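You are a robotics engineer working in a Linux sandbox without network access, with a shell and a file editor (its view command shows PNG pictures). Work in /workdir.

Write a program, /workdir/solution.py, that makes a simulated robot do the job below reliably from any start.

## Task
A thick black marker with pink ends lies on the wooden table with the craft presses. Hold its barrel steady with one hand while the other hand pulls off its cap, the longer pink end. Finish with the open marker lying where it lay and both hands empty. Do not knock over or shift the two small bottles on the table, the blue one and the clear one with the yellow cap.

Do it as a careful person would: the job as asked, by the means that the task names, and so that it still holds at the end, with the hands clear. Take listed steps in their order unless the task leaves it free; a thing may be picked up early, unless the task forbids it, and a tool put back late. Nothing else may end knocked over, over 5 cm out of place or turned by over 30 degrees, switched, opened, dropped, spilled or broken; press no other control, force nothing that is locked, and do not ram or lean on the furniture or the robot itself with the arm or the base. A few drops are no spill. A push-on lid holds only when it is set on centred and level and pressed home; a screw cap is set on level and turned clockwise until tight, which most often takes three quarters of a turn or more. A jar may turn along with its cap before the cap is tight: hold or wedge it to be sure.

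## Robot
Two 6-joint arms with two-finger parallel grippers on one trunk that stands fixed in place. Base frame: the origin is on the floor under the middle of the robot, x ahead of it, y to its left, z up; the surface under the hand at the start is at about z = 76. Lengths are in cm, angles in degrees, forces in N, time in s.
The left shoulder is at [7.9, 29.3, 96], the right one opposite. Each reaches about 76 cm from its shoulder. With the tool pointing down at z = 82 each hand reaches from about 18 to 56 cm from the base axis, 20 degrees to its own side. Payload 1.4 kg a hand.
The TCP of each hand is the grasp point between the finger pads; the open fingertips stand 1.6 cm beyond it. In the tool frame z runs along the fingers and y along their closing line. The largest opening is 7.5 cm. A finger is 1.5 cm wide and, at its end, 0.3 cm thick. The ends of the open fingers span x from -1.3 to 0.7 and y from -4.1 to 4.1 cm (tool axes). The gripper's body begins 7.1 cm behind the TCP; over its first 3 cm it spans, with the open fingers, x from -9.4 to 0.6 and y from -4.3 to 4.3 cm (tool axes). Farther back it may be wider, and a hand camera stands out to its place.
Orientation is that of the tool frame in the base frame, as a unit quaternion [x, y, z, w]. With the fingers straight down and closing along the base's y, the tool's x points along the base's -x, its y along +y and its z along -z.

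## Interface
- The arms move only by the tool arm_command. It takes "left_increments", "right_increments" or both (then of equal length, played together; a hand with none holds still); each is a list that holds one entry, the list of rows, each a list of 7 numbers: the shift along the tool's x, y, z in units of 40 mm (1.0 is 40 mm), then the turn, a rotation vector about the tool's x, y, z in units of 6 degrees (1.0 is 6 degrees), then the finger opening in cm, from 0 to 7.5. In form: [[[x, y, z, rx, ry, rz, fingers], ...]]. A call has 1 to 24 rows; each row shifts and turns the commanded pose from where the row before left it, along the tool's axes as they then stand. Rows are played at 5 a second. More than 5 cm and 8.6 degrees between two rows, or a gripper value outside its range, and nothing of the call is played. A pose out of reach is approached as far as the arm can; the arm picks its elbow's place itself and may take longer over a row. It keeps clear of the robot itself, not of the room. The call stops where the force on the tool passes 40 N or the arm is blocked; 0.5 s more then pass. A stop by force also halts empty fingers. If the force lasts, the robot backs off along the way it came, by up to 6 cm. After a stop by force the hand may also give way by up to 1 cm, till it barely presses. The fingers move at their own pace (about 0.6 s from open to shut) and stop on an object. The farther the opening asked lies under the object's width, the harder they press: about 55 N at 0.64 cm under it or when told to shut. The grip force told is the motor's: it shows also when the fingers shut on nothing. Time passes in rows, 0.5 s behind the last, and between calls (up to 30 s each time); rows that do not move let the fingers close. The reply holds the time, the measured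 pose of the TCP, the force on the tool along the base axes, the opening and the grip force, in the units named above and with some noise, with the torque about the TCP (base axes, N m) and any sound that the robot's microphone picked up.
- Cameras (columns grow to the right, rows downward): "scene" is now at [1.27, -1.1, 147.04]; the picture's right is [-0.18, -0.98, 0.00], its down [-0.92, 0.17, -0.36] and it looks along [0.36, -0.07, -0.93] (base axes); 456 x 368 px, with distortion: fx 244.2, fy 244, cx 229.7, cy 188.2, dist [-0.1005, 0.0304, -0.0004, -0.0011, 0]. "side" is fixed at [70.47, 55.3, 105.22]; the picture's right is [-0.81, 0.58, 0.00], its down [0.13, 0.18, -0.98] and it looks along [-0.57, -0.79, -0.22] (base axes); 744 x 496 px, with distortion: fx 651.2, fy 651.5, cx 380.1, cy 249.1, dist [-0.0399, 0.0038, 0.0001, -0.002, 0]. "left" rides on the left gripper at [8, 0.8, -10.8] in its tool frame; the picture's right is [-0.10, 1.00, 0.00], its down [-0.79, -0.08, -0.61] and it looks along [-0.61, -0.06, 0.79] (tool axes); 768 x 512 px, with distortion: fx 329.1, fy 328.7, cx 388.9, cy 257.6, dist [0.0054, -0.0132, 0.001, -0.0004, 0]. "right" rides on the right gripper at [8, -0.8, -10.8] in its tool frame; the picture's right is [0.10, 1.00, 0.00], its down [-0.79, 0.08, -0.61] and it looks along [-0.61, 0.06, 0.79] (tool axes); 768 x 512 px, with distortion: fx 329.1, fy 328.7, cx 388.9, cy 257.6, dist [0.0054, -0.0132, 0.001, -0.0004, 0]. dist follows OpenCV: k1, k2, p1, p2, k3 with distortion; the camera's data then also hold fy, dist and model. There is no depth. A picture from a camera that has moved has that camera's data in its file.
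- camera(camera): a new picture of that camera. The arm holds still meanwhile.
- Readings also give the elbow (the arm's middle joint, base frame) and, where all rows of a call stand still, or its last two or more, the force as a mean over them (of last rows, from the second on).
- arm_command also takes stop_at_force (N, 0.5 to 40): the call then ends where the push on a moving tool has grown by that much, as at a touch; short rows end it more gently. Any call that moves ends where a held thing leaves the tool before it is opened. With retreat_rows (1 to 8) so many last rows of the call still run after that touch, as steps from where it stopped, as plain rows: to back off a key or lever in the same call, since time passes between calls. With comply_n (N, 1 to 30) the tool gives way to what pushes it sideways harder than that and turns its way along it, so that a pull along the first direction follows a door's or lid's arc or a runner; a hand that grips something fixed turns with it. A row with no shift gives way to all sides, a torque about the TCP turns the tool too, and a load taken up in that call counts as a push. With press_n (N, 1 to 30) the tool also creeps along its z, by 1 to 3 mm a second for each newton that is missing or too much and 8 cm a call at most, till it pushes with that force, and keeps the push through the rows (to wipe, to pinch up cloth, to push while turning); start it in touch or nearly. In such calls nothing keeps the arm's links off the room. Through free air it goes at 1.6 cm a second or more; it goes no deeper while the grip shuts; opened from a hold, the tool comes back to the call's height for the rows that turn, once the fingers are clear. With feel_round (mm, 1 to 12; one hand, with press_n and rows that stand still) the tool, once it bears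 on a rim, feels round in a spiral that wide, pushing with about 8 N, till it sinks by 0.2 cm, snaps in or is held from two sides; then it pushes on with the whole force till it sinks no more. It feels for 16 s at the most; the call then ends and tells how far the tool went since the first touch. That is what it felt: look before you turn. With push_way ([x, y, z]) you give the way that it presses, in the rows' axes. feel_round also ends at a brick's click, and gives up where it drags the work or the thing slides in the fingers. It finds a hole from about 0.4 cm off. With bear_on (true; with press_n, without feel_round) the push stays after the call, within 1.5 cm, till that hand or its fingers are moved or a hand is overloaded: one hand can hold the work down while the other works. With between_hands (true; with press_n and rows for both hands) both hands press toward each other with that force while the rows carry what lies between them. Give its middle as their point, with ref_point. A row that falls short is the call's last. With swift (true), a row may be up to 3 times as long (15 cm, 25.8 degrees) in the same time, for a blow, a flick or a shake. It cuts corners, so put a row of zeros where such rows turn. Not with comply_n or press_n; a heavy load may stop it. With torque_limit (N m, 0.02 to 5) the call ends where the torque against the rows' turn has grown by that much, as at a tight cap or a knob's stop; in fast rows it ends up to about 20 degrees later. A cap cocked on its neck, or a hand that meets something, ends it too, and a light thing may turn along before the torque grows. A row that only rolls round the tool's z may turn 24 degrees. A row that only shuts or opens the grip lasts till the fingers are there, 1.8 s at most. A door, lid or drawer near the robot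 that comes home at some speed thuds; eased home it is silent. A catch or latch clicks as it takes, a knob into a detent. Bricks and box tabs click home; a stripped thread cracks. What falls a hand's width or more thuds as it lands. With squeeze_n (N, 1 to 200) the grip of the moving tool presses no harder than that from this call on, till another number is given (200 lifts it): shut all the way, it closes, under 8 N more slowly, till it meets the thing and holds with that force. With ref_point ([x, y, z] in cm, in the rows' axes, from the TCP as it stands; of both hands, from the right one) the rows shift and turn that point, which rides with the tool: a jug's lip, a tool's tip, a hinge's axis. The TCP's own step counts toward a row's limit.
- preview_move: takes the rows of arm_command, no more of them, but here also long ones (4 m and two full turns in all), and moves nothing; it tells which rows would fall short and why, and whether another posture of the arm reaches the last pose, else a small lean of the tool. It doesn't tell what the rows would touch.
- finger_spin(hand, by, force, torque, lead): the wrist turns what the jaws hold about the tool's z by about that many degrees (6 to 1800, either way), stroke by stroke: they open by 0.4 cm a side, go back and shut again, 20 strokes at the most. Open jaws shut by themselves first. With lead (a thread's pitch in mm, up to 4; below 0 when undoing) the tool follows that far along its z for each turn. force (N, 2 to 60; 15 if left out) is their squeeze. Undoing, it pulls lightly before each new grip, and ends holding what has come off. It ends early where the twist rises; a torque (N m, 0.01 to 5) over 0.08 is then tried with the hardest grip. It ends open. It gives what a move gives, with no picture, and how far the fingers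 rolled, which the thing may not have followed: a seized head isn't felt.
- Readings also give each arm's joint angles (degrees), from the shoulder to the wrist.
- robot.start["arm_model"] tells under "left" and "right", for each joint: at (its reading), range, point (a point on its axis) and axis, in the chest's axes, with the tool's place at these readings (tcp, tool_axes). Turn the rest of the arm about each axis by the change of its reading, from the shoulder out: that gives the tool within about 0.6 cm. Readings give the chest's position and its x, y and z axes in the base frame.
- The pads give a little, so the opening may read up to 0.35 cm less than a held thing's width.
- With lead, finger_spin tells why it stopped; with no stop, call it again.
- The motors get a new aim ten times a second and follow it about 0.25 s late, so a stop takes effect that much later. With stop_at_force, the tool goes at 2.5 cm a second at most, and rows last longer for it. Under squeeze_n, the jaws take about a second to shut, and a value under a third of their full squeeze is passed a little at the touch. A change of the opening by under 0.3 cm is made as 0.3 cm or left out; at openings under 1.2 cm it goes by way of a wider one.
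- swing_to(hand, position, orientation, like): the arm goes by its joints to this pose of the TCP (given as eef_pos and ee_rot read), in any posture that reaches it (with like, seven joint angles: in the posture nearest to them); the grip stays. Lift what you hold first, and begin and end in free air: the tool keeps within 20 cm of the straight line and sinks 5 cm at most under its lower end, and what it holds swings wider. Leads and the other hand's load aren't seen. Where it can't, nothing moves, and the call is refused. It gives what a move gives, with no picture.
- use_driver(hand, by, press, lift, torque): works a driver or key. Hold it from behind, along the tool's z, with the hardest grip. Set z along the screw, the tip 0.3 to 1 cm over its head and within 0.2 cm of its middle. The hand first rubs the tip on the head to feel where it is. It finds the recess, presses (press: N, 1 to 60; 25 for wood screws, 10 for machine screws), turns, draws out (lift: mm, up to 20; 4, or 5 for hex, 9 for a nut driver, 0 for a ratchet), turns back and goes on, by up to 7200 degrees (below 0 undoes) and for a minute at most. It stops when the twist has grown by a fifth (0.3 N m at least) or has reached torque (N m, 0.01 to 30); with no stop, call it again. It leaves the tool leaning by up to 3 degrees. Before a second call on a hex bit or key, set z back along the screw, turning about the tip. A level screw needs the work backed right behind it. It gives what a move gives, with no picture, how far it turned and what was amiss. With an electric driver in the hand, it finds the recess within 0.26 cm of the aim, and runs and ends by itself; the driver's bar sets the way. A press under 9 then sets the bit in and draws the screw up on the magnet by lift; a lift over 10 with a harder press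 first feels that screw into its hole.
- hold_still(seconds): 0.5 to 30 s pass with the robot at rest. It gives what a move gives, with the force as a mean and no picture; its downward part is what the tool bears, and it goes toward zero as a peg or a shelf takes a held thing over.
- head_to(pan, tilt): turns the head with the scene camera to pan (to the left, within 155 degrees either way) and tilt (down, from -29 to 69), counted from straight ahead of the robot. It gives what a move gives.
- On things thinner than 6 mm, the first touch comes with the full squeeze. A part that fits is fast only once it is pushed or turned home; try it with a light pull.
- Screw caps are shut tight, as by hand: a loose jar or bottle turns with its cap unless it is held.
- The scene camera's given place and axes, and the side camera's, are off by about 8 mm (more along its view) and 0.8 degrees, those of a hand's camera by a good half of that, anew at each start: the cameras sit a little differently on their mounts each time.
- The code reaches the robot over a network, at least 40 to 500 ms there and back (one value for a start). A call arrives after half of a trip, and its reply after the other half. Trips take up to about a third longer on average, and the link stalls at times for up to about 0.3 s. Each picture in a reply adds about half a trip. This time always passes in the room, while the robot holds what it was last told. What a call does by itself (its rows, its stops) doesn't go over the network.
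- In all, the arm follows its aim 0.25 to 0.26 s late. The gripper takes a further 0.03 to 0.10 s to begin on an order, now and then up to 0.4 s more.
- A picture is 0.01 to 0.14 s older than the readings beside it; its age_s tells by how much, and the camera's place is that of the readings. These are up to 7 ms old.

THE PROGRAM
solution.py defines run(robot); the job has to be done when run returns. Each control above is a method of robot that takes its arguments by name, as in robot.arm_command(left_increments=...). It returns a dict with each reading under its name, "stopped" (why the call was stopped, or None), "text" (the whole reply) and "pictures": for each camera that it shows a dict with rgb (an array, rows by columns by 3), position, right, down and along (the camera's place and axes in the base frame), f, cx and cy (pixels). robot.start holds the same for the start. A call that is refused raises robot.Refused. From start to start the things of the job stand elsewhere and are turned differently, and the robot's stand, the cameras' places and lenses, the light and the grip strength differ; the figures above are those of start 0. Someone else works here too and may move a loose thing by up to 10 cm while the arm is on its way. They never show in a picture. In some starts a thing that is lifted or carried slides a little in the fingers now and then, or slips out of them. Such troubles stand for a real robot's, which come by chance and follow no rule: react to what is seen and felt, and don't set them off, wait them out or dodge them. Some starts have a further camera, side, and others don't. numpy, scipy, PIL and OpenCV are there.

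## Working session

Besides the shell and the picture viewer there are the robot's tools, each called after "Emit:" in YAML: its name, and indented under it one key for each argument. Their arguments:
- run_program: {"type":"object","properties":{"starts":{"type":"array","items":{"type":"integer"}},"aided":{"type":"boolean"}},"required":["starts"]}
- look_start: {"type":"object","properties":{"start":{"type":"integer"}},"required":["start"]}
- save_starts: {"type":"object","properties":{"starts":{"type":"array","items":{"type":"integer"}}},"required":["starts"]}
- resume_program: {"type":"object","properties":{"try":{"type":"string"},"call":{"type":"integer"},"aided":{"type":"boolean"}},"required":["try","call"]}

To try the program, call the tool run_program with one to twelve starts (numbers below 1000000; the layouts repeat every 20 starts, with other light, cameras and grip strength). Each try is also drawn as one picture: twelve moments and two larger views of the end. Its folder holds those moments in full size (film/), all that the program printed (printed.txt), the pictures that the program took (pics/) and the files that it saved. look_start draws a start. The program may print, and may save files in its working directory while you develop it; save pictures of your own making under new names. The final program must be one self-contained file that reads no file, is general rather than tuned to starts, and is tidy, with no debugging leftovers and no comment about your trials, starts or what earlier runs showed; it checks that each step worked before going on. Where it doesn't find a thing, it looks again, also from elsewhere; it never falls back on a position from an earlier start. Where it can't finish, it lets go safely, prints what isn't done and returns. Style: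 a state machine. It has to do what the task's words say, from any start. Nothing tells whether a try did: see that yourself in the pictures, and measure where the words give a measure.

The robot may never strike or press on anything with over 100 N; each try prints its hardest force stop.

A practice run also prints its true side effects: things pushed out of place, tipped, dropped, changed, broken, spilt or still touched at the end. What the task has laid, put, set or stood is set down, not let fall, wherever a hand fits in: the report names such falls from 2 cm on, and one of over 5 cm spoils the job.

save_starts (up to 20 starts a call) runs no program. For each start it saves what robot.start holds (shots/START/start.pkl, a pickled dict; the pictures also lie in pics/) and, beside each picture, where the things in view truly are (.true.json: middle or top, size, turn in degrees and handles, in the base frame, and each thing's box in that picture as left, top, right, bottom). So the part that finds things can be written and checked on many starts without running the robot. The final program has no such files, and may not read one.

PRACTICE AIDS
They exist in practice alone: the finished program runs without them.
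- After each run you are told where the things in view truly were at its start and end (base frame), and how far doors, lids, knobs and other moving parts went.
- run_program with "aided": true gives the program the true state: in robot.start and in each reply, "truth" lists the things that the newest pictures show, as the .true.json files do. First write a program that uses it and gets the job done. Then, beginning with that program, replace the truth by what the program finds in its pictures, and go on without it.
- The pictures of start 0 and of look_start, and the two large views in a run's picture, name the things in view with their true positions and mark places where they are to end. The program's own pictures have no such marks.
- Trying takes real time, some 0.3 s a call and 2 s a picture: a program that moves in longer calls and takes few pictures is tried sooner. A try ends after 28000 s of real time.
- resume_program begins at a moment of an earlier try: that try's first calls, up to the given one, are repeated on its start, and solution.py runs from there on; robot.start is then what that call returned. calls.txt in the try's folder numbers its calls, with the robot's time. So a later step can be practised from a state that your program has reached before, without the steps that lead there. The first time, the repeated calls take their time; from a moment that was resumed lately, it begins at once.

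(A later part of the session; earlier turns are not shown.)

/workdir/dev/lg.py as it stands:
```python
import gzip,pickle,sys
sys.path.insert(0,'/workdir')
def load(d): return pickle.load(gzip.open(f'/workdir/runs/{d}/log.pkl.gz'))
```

```bash
cd /workdir; ls runs | tail -8; wc -l prog.py; cat prog.py
```

```text
021_start111
022_start100
022_start103
022_start105
023_start105
023_start61
023_start66
023_start70
886 prog.py
"""Pull the cap off a marker that lies on the table, one hand on its barrel and one on its cap.

The hands grip the lying marker in a V, with their cameras outward. One holds the barrel down on
the table while the other tugs at the cap. Where the bottles leave no room for that, one hand takes
the marker to a free spot first and brings it back afterwards.

Lengths are in cm, angles in degrees and forces in N, all in the robot's base frame.
"""
import re
from collections import namedtuple
from enum import Enum, auto
from itertools import permutations, product

import cv2
import numpy as np
from scipy import ndimage
from scipy.optimize import least_squares
from scipy.spatial.transform import Rotation

Pose = namedtuple('Pose', 'point axes')               # the TCP, and the tool's axes as columns
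Marker = namedtuple('Marker', 'tail axis')            # the short pink end, and the way to the cap
Sighting = namedtuple('Sighting', 'marker cap_out')   # how far out the cap sits; None once it is off
Grasp = namedtuple('Grasp', 'hand along side tilt')   # side: +1 puts the camera on the cap's side
Bottle = namedtuple('Bottle', 'radius shoulder top')  # heights over the table

HANDS = ('left', 'right')
UP = np.array([0.0, 0.0, 1.0])
TABLE = 76.0

# The marker, measured from its tail.
TAIL_END, CAP_START, CAP_MIDDLE, LENGTH = 1.46, 9.31, 11.0, 12.7
NIB_CLEAR = 3.8                                       # drawn this far, the cap is past the nib
BARREL_RADIUS, CAP_RADIUS = 0.91, 0.98
AXIS_HEIGHT = 0.95

BOTTLES = {'yellow': Bottle(2.0, 6.8, 8.6), 'blue': Bottle(2.8, 11.0, 13.1)}
LID_RADIUS, LID_HEIGHT = 1.4, 1.6

# The hand as boxes in its tool frame: x from, x to, half width, z from, z to.
HAND_BOXES = ((-3.0, 0.7, 3.0, -1.0, 1.6), (-6.0, 0.7, 4.2, -3.7, -1.0),
              (-9.4, 0.7, 4.75, -7.1, -3.7), (-9.4, 0.6, 4.3, -10.1, -7.1),
              (-8.0, -0.5, 3.7, -18.0, -10.1), (-0.5, 8.0, 1.5, -15.0, -12.0),
              (7.4, 10.4, 2.25, -13.4, -10.4))
HAND_POINTS = np.array([point for x0, x1, half, z0, z1 in HAND_BOXES for point in product(
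    np.linspace(x0, x1, 6), np.linspace(-half, half, 6), np.linspace(z0, z1, 5))])
JOINTS = [0, 1, 3, 4, 5, 6]                           # the readings that are real joints
STIFFNESS = np.array([80, 80, 80, 10, 10, 10])        # N m per radian

WIDE, READY, SHUT = 7.5, 4.2, 0.0                     # finger openings
HELD = (1.35, 2.4)                                    # openings read with the marker in the grip
TRAVEL = 19.0                                         # fingertip height that clears the bottles
PARKS = {hand: Pose(np.array([32.0, y, TABLE + TRAVEL + 1.6]), np.diag([-1.0, 1.0, -1.0]))
         for hand, y in zip(HANDS, (50.0, -50.0))}
MARGIN = 1.1                                          # least room between a hand and a bottle

# The two hands stand in a V. The barrel is pressed down, so that the table bears a part of the pull.
V_TILT, HOLD_AT, PULL_AT = 40.0, 2.5, 11.75
PRESS, FRICTION = 16.0, 10.0
# Ever harder tugs, as the pull and the number of rows for which it is kept up.
TUGS = [(pull, 1) for pull in range(15, 34, 2)] + [(pull, 3) for pull in (33, 36, 39)]
BASE_PULL, USUAL_PULL, FIRM_PULL, HARDEST_PULL = 9, 22, 29, 39

BARREL_GRIPS = tuple(product((5.0, 3.5, 6.5, 2.0, 8.0), (-1, 1)))   # for carrying: along and side
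CAP_SPOTS = tuple(product((-3, 3, -5, 5, 7, 9), (5.0, 7.0)))        # away from the robot, and onward
HOME_SHIFT, HOME_TURN = 1.5, 10.0                     # within these the marker lies where it lay
MAX_SETBACKS, MAX_PLANS = 6, 14


class Setback(Exception):
    """A step did not work: let go, look again and go on from what is seen."""


# ---------------------------------------------------------------- geometry

def unit(vector):
    return np.asarray(vector, float) / np.linalg.norm(vector)


def heading(degrees):
    return np.array([np.cos(np.radians(degrees)), np.sin(np.radians(degrees)), 0.0])


def turn_between(a, b):
    """The turn about the vertical that takes direction a to b."""
    return np.degrees(np.arctan2(np.cross(a, b)[2], a[:2] @ b[:2]))


def spot(marker, along=LENGTH / 2):
    return marker.tail + along * marker.axis


def apart(a, b):
    """How far the middles of two marker places are apart, and by what angle."""
    return np.linalg.norm((spot(a) - spot(b))[:2]), abs(turn_between(a.axis, b.axis))


def shifted(pose, shift):
    return Pose(pose.point + shift, pose.axes)


def at_height(pose, z):
    return shifted(pose, (z - pose.point[2]) * UP)


def between(a, b, count):
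    """The poses that lead from a to b in so many even steps, without a itself."""
    turn = Rotation.from_matrix(a.axes.T @ b.axes).as_rotvec()
    return [Pose(a.point + share * (b.point - a.point),
                 a.axes @ Rotation.from_rotvec(share * turn).as_matrix())
            for share in np.arange(1, count + 1) / count]


def steps_needed(a, b, step, turn):
    angle = np.degrees(Rotation.from_matrix(a.axes.T @ b.axes).magnitude())
    return int(np.ceil(max(np.linalg.norm(b.point - a.point) / step, angle / turn, 1)))


def rows_along(path, opening):
    """The rows of arm_command that lead from each pose to the next."""
    return [np.r_[(b.point - a.point) @ a.axes / 4,
                  Rotation.from_matrix(a.axes.T @ b.axes).as_rotvec(degrees=True) / 6, opening].tolist()
            for a, b in zip(path, path[1:])]


def grasp_pose(grasp, marker, height=0.0, out=0.0):
    """The pose with the fingertips that high over the table and that far out on the camera's side."""
    up = unit(UP - marker.axis * marker.axis[2])
    outward = grasp.side * marker.axis
    cos, sin = np.cos(np.radians(grasp.tilt)), np.sin(np.radians(grasp.tilt))
    x, z = cos * outward - sin * up, -cos * up - sin * outward
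    rise = height + 1.6 * cos + 0.65 * sin - AXIS_HEIGHT
    return Pose(spot(marker, grasp.along) + out * outward + rise * up, np.c_[x, np.cross(z, x), z])


def lookout_pose(grasp, marker, height):
    """The pose that high over a steep grasp, from which the hand's camera sees the whole marker."""
    return grasp_pose(grasp, marker, height, out=1.5 + height * np.tan(np.radians(grasp.tilt)))


def v_grasps(marker):
    """The grasps on the barrel and on the cap; each hand takes the end on its own side."""
    holder, puller = HANDS[::-1] if marker.axis[1] > 0 else HANDS
    return Grasp(holder, HOLD_AT, -1, V_TILT), Grasp(puller, PULL_AT, 1, V_TILT)


def tug_force(grasp, marker, pull):
    """What a hand exerts in a tug that hard."""
    if grasp.side > 0:
        return pull * marker.axis
    return -PRESS * UP - max(pull - FRICTION, 0) * marker.axis


def room(points, bottles):
    """The least distance from these points to a bottle."""
    least = 100.0
    for name, place in bottles.items():
        bottle = BOTTLES[name]
        across = np.linalg.norm(points[:, :2] - place, axis=1)
        for radius, top in ((bottle.radius, bottle.shoulder), (LID_RADIUS, bottle.top)):
            over = np.maximum(points[:, 2] - TABLE - top, 0)
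            least = min(least, np.hypot(np.maximum(across - radius, 0), over).min())
    return least


def hand_points(poses):
    return np.vstack([pose.point + HAND_POINTS @ pose.axes.T for pose in poses])


def swept_points(a, b):
    """Points on the marker's axis as it goes from place a to place b."""
    turn = np.radians(turn_between(a.axis, b.axis))
    return np.array([spot(a) + share * (spot(b) - spot(a))
                     + Rotation.from_rotvec(share * turn * UP).apply(along * a.axis)
                     for share in np.linspace(0, 1, 9)
                     for along in np.linspace(-LENGTH / 2, LENGTH / 2, 9)])


# ---------------------------------------------------------------- pictures

CELL = 0.2
PLAN_X, PLAN_Y = np.arange(16, 56, CELL), np.arange(-56, 56, CELL)   # the table in front of the robot
PLAN_GRID = np.stack(np.meshgrid(PLAN_X, PLAN_Y, indexing='ij'), axis=-1)


class View:
    """A picture with its camera, and maps of its colours set against the table's wood."""

    def __init__(self, picture):
        self.rgb = picture['rgb'].astype(np.float32)
        self.position = np.array(picture['position'], float)
        self.axes = Rotation.from_matrix(
            np.array([picture['right'], picture['down'], picture['along']], float).T).as_matrix()
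        self.focal = picture['f']
        self.lens = np.array([[self.focal, 0, picture['cx']],
                              [0, picture.get('fy', self.focal), picture['cy']], [0, 0, 1.0]])
        self.distortion = np.array(picture.get('dist', np.zeros(5)), float)
        wood = self.wood_colour()
        red, green, blue = np.moveaxis(self.rgb, -1, 0)
        off_wood = np.cross(wood, np.ones(3))         # square to both wood and grey
        self.pink = cv2.GaussianBlur(self.rgb @ np.float32(off_wood / -off_wood[1] / wood[1]),
                                     (0, 0), 0.6)
        self.yellow = np.minimum(red / wood[0], green / wood[1]) - blue / wood[2]
        self.blue = (blue - np.maximum(red, green)) / wood[1]
        self.grey = np.clip(1 - (red - blue) / (wood[0] - wood[2]), 0, 1)

    def wood_colour(self):
        table = self.plan(self.rgb, 0.0).reshape(-1, 3)
        red, green, blue = table.T
        woody = table[(red > 1.05 * green) & (red < 1.7 * green) & (green > 1.15 * blue) & (green > 30)]
        if len(woody) < 100:
            raise Setback('a picture shows no table')
        return np.median(woody[woody[:, 1] > 0.6 * np.percentile(woody[:, 1], 90)], axis=0)

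    def pixels(self, points):
        """Where points are in the picture; far outside it for those that are not before the lens."""
        local = (np.asarray(points, float) - self.position) @ self.axes
        flat = local[..., :2] / np.maximum(local[..., 2:], 1e-3)
        x, y, square = flat[..., 0], flat[..., 1], (flat ** 2).sum(-1)
        k1, k2, p1, p2, k3 = self.distortion
        radial = 1 + square * (k1 + square * (k2 + square * k3))
        bent = np.stack([x * radial + 2 * p1 * x * y + p2 * (square + 2 * x * x),
                         y * radial + 2 * p2 * x * y + p1 * (square + 2 * y * y)], axis=-1)
        return np.where(square[..., None] < 3, bent * np.diag(self.lens)[:2] + self.lens[:2, 2], -1e3)

    def plan(self, image, height):
        """The image as seen from straight above, on the level plane that high over the table."""
        points = np.dstack([PLAN_GRID, np.full(PLAN_GRID.shape[:2], TABLE + height)])
        return cv2.remap(np.float32(image), np.float32(self.pixels(points)), None, cv2.INTER_LINEAR)

    def pink_outlines(self):
        """The outlines of the whole pink patches, undistorted and at a focal length of one."""
        count, labels, boxes, _ = cv2.connectedComponentsWithStats(np.uint8(self.pink > 0.13))
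        outlines = []
        for label in range(1, count):
            x, y, width, height, area = boxes[label]
            if area < 25 or min(x, y, labels.shape[1] - x - width, labels.shape[0] - y - height) < 4:
                continue
            window = np.s_[y - 4:y + height + 4, x - 4:x + width + 4]
            patch, pink = labels[window] == label, self.pink[window]
            core = ndimage.binary_erosion(patch, iterations=2)
            level = np.median(pink[core]) if core.sum() > 4 else pink[patch].max()
            fine = cv2.resize(pink * ndimage.binary_dilation(patch, iterations=2), None, fx=4, fy=4)
            contours = cv2.findContours(np.uint8(fine > level / 2), cv2.RETR_EXTERNAL,
                                        cv2.CHAIN_APPROX_NONE)[0]
            pixels = (max(contours, key=len) + 0.5) / 4 - 0.5 + [x - 4, y - 4]
            outlines.append(cv2.undistortPoints(pixels, self.lens, self.distortion)[:, 0])
        return outlines


def plan_values(plan, points):
    cells = (points[..., :2] - PLAN_GRID[0, 0]) / CELL
    return ndimage.map_coordinates(plan, np.moveaxis(cells, -1, 0), order=1)


def find_bottle(view, name):
    """Where that bottle stands: a lid of its colour, and under the blue one a body unlike wood."""
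    bottle = BOTTLES[name]
    colour = np.clip(getattr(view, name), 0, None)
    lid = ndimage.gaussian_filter(view.plan(colour, bottle.top - LID_HEIGHT / 2), 0.8 / CELL)
    if name == 'blue':
        body = np.mean([view.plan(view.grey, height) for height in (1, 3, 5, 7)], axis=0)
        body = ndimage.gaussian_filter(body, 1.0 / CELL)
        beside = round((bottle.radius + 2) / CELL)
        lid = lid * (body - (np.roll(body, beside, axis=1) + np.roll(body, -beside, axis=1)) / 2 > 0.4)
    best = np.unravel_index(lid.argmax(), lid.shape)
    return PLAN_GRID[best] if lid[best] > {'yellow': 0.38, 'blue': 0.2}[name] else None


def find_marker(view):
    """The marker is a short pink patch with a narrow grey bar leading off, its cap a longer patch."""
    pink, grey = view.plan(view.pink, AXIS_HEIGHT), view.plan(view.grey, AXIS_HEIGHT)
    labels, count = ndimage.label(pink > 0.15)
    patches = [((labels == label).sum() * CELL ** 2,
                np.append(PLAN_GRID[labels == label].mean(axis=0), TABLE + AXIS_HEIGHT))
               for label in range(1, count + 1)]
    axes = np.array([heading(degrees) for degrees in range(360)])
    bars = np.linspace(2.0, 7.8, 15)[:, None, None] * axes
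    sides = np.cross(UP, axes)
    best, marker = 0.42, None
    for area, middle in patches:
        if 1.2 < area < 5.5 and abs(middle[1]) < 35:
            inner, outer = (sum(plan_values(grey, middle + bars + sign * aside * sides).mean(axis=0)
                                for sign in (-1, 1)) / 2 for aside in (0.45, 1.7))
            contrast = ndimage.gaussian_filter1d(inner - outer, 3, mode='wrap')
            if contrast.max() > best:
                best, axis = contrast.max(), axes[contrast.argmax()]
                marker = Marker(middle - TAIL_END / 2 * axis, axis)
    if marker is None:
        return None
    for area, middle in patches:
        offset = middle - spot(marker, CAP_MIDDLE)
        out = offset @ marker.axis
        if area > 4 and -1.6 < out < NIB_CLEAR - 1 and np.linalg.norm(offset - out * marker.axis) < 1.6:
            tail_middle = spot(marker, TAIL_END / 2)
            axis = unit(middle - tail_middle)
            return Sighting(Marker(tail_middle - TAIL_END / 2 * axis, axis), out)
    return Sighting(marker, None)


def rims(marker, start, end, radius):
    """Where the rims of a stretch of the marker, given in the camera's axes, are in the picture."""
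    first = unit(np.cross(marker.axis, [0.9, 0.3, 0.2]))
    angles = np.linspace(0, 2 * np.pi, 64, endpoint=False)[:, None]
    ring = radius * (np.cos(angles) * first + np.sin(angles) * np.cross(marker.axis, first))
    points = np.vstack([spot(marker, start) + ring, spot(marker, end) + ring])
    return points[:, :2] / points[:, 2:]


def fit_marker(view, guess):
< truncated lines 320-582 >
...= MAX_SETBACKS + 2 else State.END
        self.report()

    def report(self):
        if self.trouble is None:
            print('Done: the cap is off and the open marker lies where it lay.')
        elif self.cap_out is not None:
            print(f'Not done: the cap was not seen to be off ({self.trouble}).')
        else:
            print(f'Not done: the open marker was not seen back in its place ({self.trouble}).')

    # -- looking and planning

    def calibrate(self):
        """Lets each hand's camera see its fingertips against the table, from two places."""
        for hand in HANDS:
            self.arms.view(hand)
        self.arms.park()
        for hand in HANDS:
            self.arms.view(hand)
        return State.SURVEY

    def outlooks(self):
        """Views of the table: from the head, then from each hand held over it."""
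        for pan, tilt in ((0, 62), (15, 56), (-15, 68)):
            self.arms.reading = self.robot.head_to(pan=pan, tilt=tilt)
            yield View(self.robot.camera(camera='scene')['pictures']['scene'])
        for hand, side in zip(HANDS, (1, -1)):
            parked = self.arms.pose(hand)
            self.arms.move({hand: shifted(parked, [-4, -38 * side, 2])})
            view = self.arms.view(hand)
            self.arms.move({hand: parked})
            yield view

    def survey(self):
        """Finds the marker and the bottles, in as many views as that takes."""
        self.arms.park()
        sighting, bottles = None, {}
        for view in self.outlooks():
            sighting = sighting or find_marker(view)
            if sighting and sighting.cap_out is None and not self.pulled:
                sighting = None
            for name in BOTTLES.keys() - bottles.keys():
                place = find_bottle(view, name)
                if place is not None:
                    bottles[name] = place
            if sighting and len(bottles) == len(BOTTLES):
                break
        if not sighting:
            raise Setback('the marker is not to be seen')
        (self.marker, self.cap_out), self.bottles = sighting, bottles
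        if not self.pulled:
            self.seat = self.cap_out
        if not self.touched:
            self.home = self.marker
        return State.DECIDE

    def decide(self):
        """Chooses the next step from what the survey showed."""
        shift, turn = apart(self.marker, self.home)
        if self.cap_out is None and shift < HOME_SHIFT and turn < HOME_TURN:
            self.trouble = None
            return State.END
        self.plans += 1
        if self.plans > MAX_PLANS:
            self.trouble = 'too many attempts'
            return State.END
        if self.cap_out is None:
            self.carry_plan = self.plan_carry(self.home, BARREL_GRIPS)
        elif self.cap_out > self.seat + 0.6:          # the cap is loose, but still over the nib
            goal = Marker(spot(self.marker, NIB_CLEAR + 1.5 - self.cap_out), self.marker.axis)
            self.carry_plan = self.plan_carry(goal, [(CAP_MIDDLE + self.cap_out, 1)])
        elif self.plan_uncapping(self.marker, MARGIN):
            return State.REACH
        else:
            self.carry_plan = self.plan_clearing()
        if self.carry_plan is None:
            raise Setback('the bottles leave no room to work in')
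        return State.CARRY

    def tugging_room(self, marker, pull):
        """The room that the hands keep from the bottles as they spring apart in a tug that hard."""
        hold, draw = v_grasps(marker)
        chain = self.arms.chains[draw.hand]
        angles = chain.angles_for(grasp_pose(draw, marker))
        slide = (pull - 2 * FRICTION) / 4.5           # of the barrel over the table
        poses = [grasp_pose(hold, marker, out=out) for out in (0, slide)]
        for part in np.linspace(0, pull, 8):
            poses.append(chain.aim_for(angles, tug_force(draw, marker, part)))
        return room(hand_points(poses), self.bottles)

    def plan_uncapping(self, marker, margin):
        """Whether both hands can work on the marker there; if so, chooses the spot for the cap."""
        hold, draw = v_grasps(marker)
        self.cap_shift = self.choose_cap_shift(marker, draw, 0.7 * margin)
        if self.cap_shift is None or self.tugging_room(marker, self.planned_pull) < margin:
            return False
        for grasp, shift in ((hold, 0.0), (draw, self.cap_shift)):
            chain, pose = self.arms.chains[grasp.hand], grasp_pose(grasp, marker)
            tug = chain.aim_for(chain.angles_for(pose), tug_force(grasp, marker, USUAL_PULL))
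            way = [grasp_pose(grasp, marker, TRAVEL + 2, 8), grasp_pose(grasp, marker, 15, 1), pose, tug,
                   shifted(pose, shift)]
            if not self.arms.manages(grasp.hand, way):
                return False
        return True

    def choose_cap_shift(self, marker, draw, margin):
        """Where to lay the cap: clear of the bottles, and of the marker's way back to its place."""
        way_home = swept_points(marker, self.home)
        drawn = grasp_pose(draw, marker, out=NIB_CLEAR)
        away = np.cross(marker.axis, UP) * np.sign(marker.axis[1])
        for aside, onward in CAP_SPOTS:
            shift = onward * marker.axis + aside * away
            poses = [drawn] + between(drawn, shifted(grasp_pose(draw, marker), shift), 4)
            if (room(hand_points(poses), self.bottles) >= margin
                    and np.linalg.norm(way_home - spot(marker, CAP_MIDDLE) - shift, axis=1).min() > 4):
                return shift
        return None

    def plan_clearing(self):
        """The grasp and the goal that bring the marker to the nearest spot with room to spare."""
        axis = heading(90 if self.marker.axis[1] > 0 else -90)
        goals = [Marker(np.array([x, y, TABLE + AXIS_HEIGHT]) - LENGTH / 2 * axis, axis)
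                 for x, y in product(np.arange(29, 45, 1.0), np.arange(-14, 14.5, 1.0))]
        goals.sort(key=lambda goal: apart(goal, self.marker)[0])
        for spare, goal in product((1.5, 0.7), goals):
            plan = self.plan_uncapping(goal, MARGIN + spare) and self.plan_carry(goal, BARREL_GRIPS)
            if plan:
                return plan
        return None

    def plan_carry(self, goal, grips):
        """The steep grasp that has the most room on the way to the goal, and that goal."""
        start = self.marker
        if room(swept_points(start, goal), self.bottles) < BARREL_RADIUS + 0.3:
            return None
        options = []
        for tilt, (along, side) in product((15.0, 0.0), grips):
            grasp = Grasp(None, along, side, tilt)
            first = grasp_pose(grasp, start)
            way = [lookout_pose(grasp, start, 9), first] + between(first, grasp_pose(grasp, goal), 6)
            options.append((min(room(hand_points(way), self.bottles), 3.5), grasp, way))
        for spare, grasp, way in sorted(options, key=lambda option: -option[0]):
            if spare < MARGIN / 2:
                break
            for hand in HANDS if grasp.side * start.axis[1] > 0 else HANDS[::-1]:
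                if self.arms.manages(hand, [lookout_pose(grasp, start, TRAVEL + 3)] + way):
                    return grasp._replace(hand=hand), goal
        return None

    # -- acting

    def check_unmoved(self):
        """Makes sure that nothing has been moved since the survey, as far as the head can see."""
        view = View(self.robot.camera(camera='scene')['pictures']['scene'])
        sighting = find_marker(view)
        if sighting:
            shift, turn = apart(sighting.marker, self.marker)
            if shift > HOME_SHIFT or HOME_TURN < turn < 180 - HOME_TURN:
                raise Setback('the marker has been moved')
        for name in self.watched & self.bottles.keys():
            place = find_bottle(view, name)
            if place is not None and 2 < np.linalg.norm(place - self.bottles[name]) < 13:
                self.watched.remove(name)             # with an arm before it, it may only seem so
                raise Setback(f'the {name} bottle seems to have been moved')

    def sight(self, hand, marker, tolerance):
        """Takes the marker as this hand now sees it, unless it is gone from where it was."""
        if marker is None:
            raise Setback(f'the {hand} hand does not see the marker')
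        shift, turn = apart(marker, self.sighted[hand])
        if shift > tolerance or turn > 15 or abs(marker.axis[2]) > 0.2:
            raise Setback('the marker is no longer where it was')
        self.sighted[hand] = marker

    def close_on(self, grasp):
        hand, self.touched = grasp.hand, True
        self.gripped[hand] = self.arms.touch_down(hand, grasp_pose(grasp, self.sighted[hand]))
        self.arms.set_fingers([hand], SHUT)
        self.check_held(hand)

    def check_held(self, *hands):
        for hand in hands:
            if not self.arms.holds(hand):
                raise Setback(f'the {hand} hand does not hold the marker')

    def carry(self):
        """One hand looks, grips, and moves what it holds to the goal, just over the table."""
        grasp, goal = self.carry_plan
        arms, hand = self.arms, grasp.hand
        self.sighted[hand] = self.marker
        for height, tolerance in ((TRAVEL, 7.0), (9.0, 2.5)):
            arms.move({hand: lookout_pose(grasp, self.sighted[hand], height)})
            self.check_unmoved()
            sighting = find_marker(arms.view(hand))
            self.sight(hand, sighting and sighting.marker, tolerance)
            arms.opening[hand] = READY
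        for height in (4.0, 2.2):
            arms.move({hand: grasp_pose(grasp, self.sighted[hand], height)}, step=1.0)
        self.close_on(grasp)

        start = self.gripped[hand]
        turn = Rotation.from_rotvec(turn_between(self.marker.axis, goal.axis) * UP, degrees=True)
        end = Pose(start.point + spot(goal, grasp.along) - spot(self.marker, grasp.along),
                   turn.as_matrix() @ start.axes)
        arms.move({hand: shifted(start, UP)}, {hand: shifted(end, UP)}, step=0.7, turn=4.0)
        self.check_held(hand)
        arms.move({hand: shifted(end, 0.6 * UP)})
        arms.touch_down(hand, end)
        arms.let_go([hand])
        return State.SURVEY

    def reach(self):
        """Brings both hands down around the marker, each steering by its own camera."""
        grasps = v_grasps(self.marker)
        self.sighted = {grasp.hand: self.marker for grasp in grasps}

        def station(height, out=0.0):
            return {grasp.hand: grasp_pose(grasp, self.sighted[grasp.hand], height, out)
                    for grasp in grasps}

        def look(tolerance, both=True):
            seen = {hand: fit_marker(self.arms.view(hand), self.sighted[hand]) for hand in self.sighted}
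            for hand, marker in seen.items():
                if marker or both or not any(seen.values()):
                    self.sight(hand, marker, tolerance)

        self.arms.move(station(TRAVEL, 8), station(13.5, 8))
        self.check_unmoved()
        look(7.0)
        self.arms.opening = {hand: READY for hand in HANDS}
        self.arms.move(station(13.5, 1), station(6.5, 1), step=1.5)
        look(2.5)
        self.arms.move(station(6.5, 0.5), station(3.0), step=0.7)
        look(1.5, both=False)                         # from so low, the barrel may hide the far end
        self.arms.move(station(1.2), step=0.6)
        self.arms.move(station(1.2))
        return State.GRIP

    def grip(self):
        """Takes the barrel first, then the cap."""
        for grasp in v_grasps(self.marker):
            self.close_on(grasp)
        return State.PULL

    def tug_stations(self, pulls):
        """What to command for these ever harder pulls. Each hand goes as far as its arm may."""
        stations = [{} for _ in pulls]
        for grasp in v_grasps(self.marker):
            chain, angles = self.arms.chains[grasp.hand], self.arms.angles(grasp.hand)
            aims = [chain.aim_for(angles, tug_force(grasp, self.marker, pull)) for pull in pulls]
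            last = max(self.arms.reachable(grasp.hand, aims) - 1, 0)
            for index, station in enumerate(stations):
                station[grasp.hand] = aims[min(index, last)]
        return stations

    def pull(self):
        """Holds the barrel down and tugs ever harder. A tug is over before the freed hand flies far."""
        arms = self.arms
        holder, puller = (grasp.hand for grasp in v_grasps(self.marker))
        roomy = self.tugging_room(self.marker, HARDEST_PULL) >= MARGIN
        pulls = [pull for pull, _ in TUGS if roomy or pull <= FIRM_PULL]
        slack, taut, *peaks = self.tug_stations([0, BASE_PULL] + pulls)
        tugs = [[peak] * rows for peak, (_, rows) in zip(peaks, TUGS)]

        def spread():
            return (arms.pose(puller).point - arms.pose(holder).point) @ self.marker.axis

        seated, self.pulled = spread(), True
        arms.move(slack, taut, step=1.5, turn=3.0, bearing=True)
        while spread() < seated + 1.4 and 'pop' not in arms.reading.get('heard', ''):
            self.check_held(holder, puller)
            if not tugs:
                self.planned_pull = HARDEST_PULL
                raise Setback('the cap has not come off')
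            arms.move(*tugs.pop(0), taut, step=4.9, turn=8.5, bearing=True)
        self.check_held(holder, puller)
        return State.SET_DOWN

    def set_down(self):
        """Draws the cap clear of the nib and lays it aside; slides the barrel back; lets both go."""
        arms = self.arms
        holder, puller = (grasp.hand for grasp in v_grasps(self.marker))
        drawn = shifted(self.gripped[puller], NIB_CLEAR * self.marker.axis + 0.3 * UP)
        arms.move({puller: drawn}, step=0.8, turn=2.0)
        self.check_held(holder, puller)
        goals = {holder: self.gripped[holder], puller: shifted(self.gripped[puller], self.cap_shift)}
        over_goals = {hand: shifted(goal, 0.4 * UP) for hand, goal in goals.items()}
        for _ in range(2):                            # the second move makes up for the joints' friction
            arms.move(over_goals, step=0.8, turn=2.0)
        for hand, goal in goals.items():
            arms.touch_down(hand, goal)
        arms.let_go(HANDS)
        return State.SURVEY

    def recover(self):
        """Eases off, sets down whatever is held and lets go of it."""
        arms = self.arms
        shut = [hand for hand in HANDS if arms.opening[hand] == SHUT]
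        try:
            if arms.aims:
                arms.move({hand: arms.pose(hand) for hand in arms.aims}, step=1.5, turn=3.0)
            for hand in filter(arms.holds, shut):
                arms.touch_down(hand, at_height(arms.pose(hand), self.gripped[hand].point[2]))
        finally:
            if shut:
                arms.let_go(shut)
        if self.setbacks < MAX_SETBACKS:
            return State.SURVEY
        arms.park()
        return State.END


def run(robot):
    Job(robot).run()
```

```bash
cd /workdir; cat dev/show.sh; cat dev/u10.py; cat dev/tw_move.py; cat dev/hook.py; dev/show.sh runs/023_start70 170 | tail -70
```

```text
#!/bin/bash
grep -v " camera \| head_to" $1/dev.txt | sed -e 's/, /,/g' | cut -c1-${2:-200}
import sys; sys.path.insert(0,'/workdir'); sys.path.insert(0,'/workdir/dev')
from lg import *
import numpy as np, cv2
from PIL import Image
np.set_printoptions(precision=2,suppress=True,linewidth=200)
src=open('/workdir/prog.py').read().replace('    return varied(best.x) if','    print([(round(f.cost,1),round(np.abs(f.fun).mean(),2)) for f in fits]); print(best.fun)\n    return varied(best.x) if'); exec(src)
L=load('021_start100'); ims=[]
idx=[i for i,(n,kw,r) in enumerate(L) if n=='camera' and kw['camera']=='left']
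for i in (219,[j for j in idx if j>219][2]):
    pic=L[i][2]['pictures']['left']; v=View(pic); print(i,len(v.pink_outlines()))
    m=fit_marker(v,Marker(np.array([28.72,4.8-6,77.9]),heading(90.9)))
    ims.append(np.hstack([pic['rgb'][100:512,200:580],np.dstack([np.uint8(np.clip(v.pink*400,0,255))[100:512,200:580]]*3)]))
Image.fromarray(np.hstack(ims)).save('dev/o.png')

# someone moves the marker after the first survey (done here by the robot itself)
def _tweak(job,rec):
    rng=np.random.default_rng(int(abs(rec.start['left_eef_pos'][0]*100+rec.start['right_eef_pos'][1]*1000)))
    reach,carry=job.reach,job.carry; done=[]
    def disturb(fn):
        def g():
            if not done:
                done.append(1); keep=job.marker,job.carry_plan,job.cap_shift
                for _ in range(200):
                    ax=heading(90+rng.uniform(-35,35)); mid=spot(job.marker)+rng.uniform(5,10)*heading(rng.uniform(0,360))
                    goal=Marker(mid-LENGTH/2*ax,ax)
                    if mid[0]>44: continue
                    gr=job.plan_carry(goal,BARREL_GRIPS)
                    if gr: break
                rec.say('DISTURB',spot(goal,5.85),turn_between(heading(90),ax)); print('DISTURB',spot(goal,5.85),round(turn_between(heading(90),ax)))
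                job.carry_plan=gr; carry(); job.arms.park()
                job.marker,job.carry_plan,job.cap_shift=keep; job.touched=False
            return fn()
        return g
    job.reach,job.carry=disturb(reach),disturb(carry)


# ======== development hook
import sys,gzip,pickle,time
np.set_printoptions(precision=2,suppress=True,linewidth=220)
def _tr(r):
    T={t['name']:t for t in r.get('truth',[])}
    return ' '.join(f"{k[:4] if k!='marker cap' else 'cap'}{T[k]['centre']}/{T[k]['yaw']:.0f}/{T[k]['tilt']}" for k in('art marker','marker cap') if k in T)
class _Rec:
    def __init__(s,robot): s.robot=robot;s.start=robot.start;s.Refused=robot.Refused;s.log=[('start',{},robot.start)];s.f=open('dev.txt','w');s.n=0
    def say(s,*a): print(*a,file=s.f,flush=True)
    def __getattr__(s,name):
        def f(**kw):
            r=getattr(s.robot,name)(**kw);s.log.append((name,kw,r));s.n+=1
            if name=='arm_command':
                hs=[h for h in HANDS if h+'_increments' in kw]
                s.say(f"  {s.n} t{r['clock']} n{len(kw[hs[0]+'_increments'][0])}",*[f"{h[0].upper() if h in hs else h[0]}{r[h+'_eef_pos']} F{r[h+'_ft_force']} g{r[h+'_finger_gap']}" for h in HANDS if h in hs or r[h+'_finger_gap']<2.5],(r['stopped'] or '')[:70],*['SHORT '+k[:5]+r[k][:60] for k in r if 'out of reach' in k],*[l for l in r['text'].split('\n') if 'heard' in l],_tr(r))
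            elif name=='preview_move': s.say(f'  {s.n} preview',list(kw)[0][:5],len(list(kw.values())[0][0]),*[r[k][:70] for k in r if 'fall short' in k])
            else: s.say(f'  {s.n}',name,kw,_tr(r))
            return r
        return f
def run(robot):
    rec=_Rec(robot);job=Job(rec);trail=[]
    def wrap(name):
        fn=getattr(job,name)
        def g(*a):
            if name=='sight':
                m=a[1];rec.say('  sight',a[0],m and (spot(m,6),'yaw %.1f pitch %.1f'%(turn_between(heading(90),m.axis),57.3*m.axis[2]),'d %.2f %.1f'%apart(m,job.sighted[a[0]])));return fn(*a)
            rec.say(name.upper());trail.append(name[:4])
            try: r=fn(*a)
            except Exception as e: rec.say('  !!',repr(e));raise
            if name=='survey': rec.say('  marker',spot(job.marker,6),'yaw %.1f'%turn_between(heading(90),job.marker.axis),job.cap_out and 'out %.2f'%job.cap_out,job.bottles,'off home %.2f %.1f'%apart(job.marker,job.home))
            if name=='decide': rec.say('  ',r,job.carry_plan and (job.carry_plan[0],spot(job.carry_plan[1],6)),job.cap_shift)
            return r
        setattr(job,name,g)
    for n in 'calibrate survey decide carry reach grip pull set_down recover sight'.split(): wrap(n)
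    fm=find_marker
    def fm2(v):
        r=fm(v)
        if sys._getframe(1).f_code.co_name=='check_unmoved': rec.say('  head',r and '%.2f %.1f'%apart(r[0],job.marker))
        return r
    globals()['find_marker']=fm2
    if '_tweak' in globals(): _tweak(job,rec)
    try: job.run()
    finally:
        rec.say('mount',{h:np.array(v) .tolist() and np.median(v,0) for h,v in job.arms.mount_errors.items()},'TRAIL',*trail)
        pickle.dump(rec.log,gzip.open('log.pkl.gz','wb',1))
  marker [28.93  4.52 76.95] yaw -0.6 out -0.05 {'yellow': array([43.4,21. ]),'blue': array([ 30. ,-22.8])} off home 5.69 32.5
DECIDE
  64 preview right 7
  65 preview left_ 7
   State.REACH (Grasp(hand='right',along=5.0,side=-1,tilt=15.0),array([29.  , 4.65,76.95])) [-2.94  5.03  0.  ]
REACH
  66 t89.2 n21 L[29.05,18.65,91.11] F[1.5,-1.1,2.2] g7.49 R[29.22,-7.19,91.14] F[0.4,-0.6,2.0] g7.49  art [29.1,3.0,77.0]/179/89 cap[29.1,8.2,77.1]/179/89
  head 0.02 0.2
  sight right None
  !! Setback('the right hand does not see the marker')
RECOVER
SURVEY
  70 t91.5 n4 L[28.82,18.73,95.97] F[-0.3,-0.5,-2.5] g7.49 R[28.96,-7.27,95.96] F[1.2,-1.2,-3.4] g7.49  art [29.1,3.0,77.0]/179/89 cap[29.1,8.2,77.1]/179/89
  71 t95.4 n17 L[32.44,49.52,96.79] F[-7.1,-5.4,-3.0] g7.49 R[32.16,-49.67,96.88] F[-5.9,4.8,-3.3] g7.49  art [29.1,3.0,77.0]/179/89
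  marker [28.95  4.5  76.95] yaw -0.5 out -0.02 {'yellow': array([43.4,21. ]),'blue': array([ 30. ,-22.8])} off home 5.67 32.3
DECIDE
  74 preview right 7
  75 preview left_ 7
   State.REACH (Grasp(hand='right',along=5.0,side=-1,tilt=15.0),array([29.  , 4.65,76.95])) [-2.95  5.03  0.  ]
REACH
  76 t101.6 n21 L[29.47,18.58,91.3] F[2.3,1.5,1.6] g7.49 R[29.53,-7.36,91.49] F[0.8,-1.3,2.7] g7.49  art [29.1,3.0,77.0]/179/89 cap[29.1,8.2,77.1]/179/89
  head 0.04 0.0
  sight right None
  !! Setback('the right hand does not see the marker')
RECOVER
SURVEY
  80 t104.1 n4 L[29.23,18.77,95.99] F[-0.7,-1.5,-2.9] g7.49 R[29.49,-7.21,95.65] F[0.4,-1.0,-2.5] g7.49  art [29.1,3.0,77.0]/179/89 cap[29.1,8.2,77.1]/179/89
  81 t108.1 n17 L[31.99,49.6,96.81] F[-6.6,-3.7,-2.8] g7.49 R[31.7,-49.87,96.83] F[-6.1,5.2,-3.4] g7.49  art [29.1,3.0,77.0]/179/89
  marker [28.93  4.51 76.95] yaw -0.4 out -0.04 {'yellow': array([43.4,21. ]),'blue': array([ 30. ,-22.8])} off home 5.68 32.2
DECIDE
  84 preview right 7
  85 preview left_ 7
   State.REACH (Grasp(hand='right',along=5.0,side=-1,tilt=15.0),array([29.  , 4.65,76.95])) [-2.97  5.02  0.  ]
REACH
  86 t114.4 n21 L[29.45,18.63,91.21] F[0.8,0.1,2.5] g7.49 R[29.92,-6.93,91.27] F[0.8,-0.3,2.1] g7.49  art [29.1,3.0,77.0]/179/89 cap[29.1,8.2,77.1]/179/89
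  head 0.03 0.1
  sight right None
  !! Setback('the right hand does not see the marker')
RECOVER
SURVEY
  90 t116.8 n4 L[29.26,18.68,95.89] F[-0.4,-0.2,-2.4] g7.49 R[29.65,-7.32,95.52] F[-2.7,-0.9,-2.8] g7.49  art [29.1,3.0,77.0]/179/89 cap[29.1,8.2,77.1]/179/89
  91 t120.5 n16 L[32.55,49.69,96.88] F[2.0,-1.0,0.1] g7.49 R[32.27,-49.5,96.96] F[-1.8,3.3,0.0] g7.49  art [29.1,3.0,77.0]/179/89
  marker [28.95  4.5  76.95] yaw -0.4 out -0.01 {'yellow': array([43.4,21. ]),'blue': array([ 30. ,-22.8])} off home 5.67 32.2
DECIDE
  94 preview right 7
  95 preview left_ 7
   State.REACH (Grasp(hand='right',along=5.0,side=-1,tilt=15.0),array([29.  , 4.65,76.95])) [-2.97  5.02  0.  ]
REACH
  96 t126.8 n21 L[29.26,18.32,91.05] F[2.8,1.6,2.6] g7.49 R[29.27,-7.31,91.22] F[0.1,1.1,3.2] g7.49  art [29.1,3.0,77.0]/179/89 cap[29.1,8.2,77.1]/179/89
  head 0.07 0.2
  sight right None
  !! Setback('the right hand does not see the marker')
RECOVER
SURVEY
  100 t129.1 n4 L[28.94,18.53,95.79] F[-0.5,-0.5,-2.3] g7.49 R[29.09,-7.47,95.66] F[-2.3,-0.9,-4.6] g7.49  art [29.1,3.0,77.0]/179/89 cap[29.1,8.2,77.1]/179/89
  101 t132.8 n16 L[32.25,49.58,97.04] F[-6.4,-4.5,-3.0] g7.49 R[32.2,-49.57,96.71] F[0.6,-0.1,0.6] g7.49  art [29.1,3.0,77.0]/179/89
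  marker [28.92  4.5  76.95] yaw -0.6 out -0.00 {'yellow': array([43.4,21. ]),'blue': array([ 30.2,-23. ])} off home 5.66 32.4
DECIDE
  104 preview right 7
  105 preview left_ 7
   State.REACH (Grasp(hand='right',along=5.0,side=-1,tilt=15.0),array([29.  , 4.65,76.95])) [-2.95  5.03  0.  ]
REACH
  106 t139.1 n21 L[29.73,18.49,91.49] F[2.7,2.2,1.6] g7.49 R[29.49,-7.39,91.15] F[0.4,-1.0,2.7] g7.49  art [29.1,3.0,77.0]/179/89 cap[29.1,8.2,77.1]/179/89
  head 0.03 0.3
  sight right None
  !! Setback('the right hand does not see the marker')
RECOVER
  110 t141.6 n4 L[29.46,18.48,95.67] F[-0.1,0.7,-2.7] g7.49 R[29.25,-7.44,95.61] F[2.8,0.7,-1.7] g7.49  art [29.1,3.0,77.0]/179/89 cap[29.1,8.2,77.1]/179/89
  111 t145.6 n17 L[32.2,49.81,96.98] F[-3.9,-4.4,-1.7] g7.49 R[32.08,-49.76,96.99] F[-4.8,3.9,-3.2] g7.49  art [29.1,3.0,77.0]/179/89
mount {'left': array([ 0.34, 0.16,-0.9 ]),'right': array([-0.63, 0.5 , 0.47])} TRAIL cali surv deci carr reac reco surv deci carr surv deci reac reco surv deci reac reco 
```

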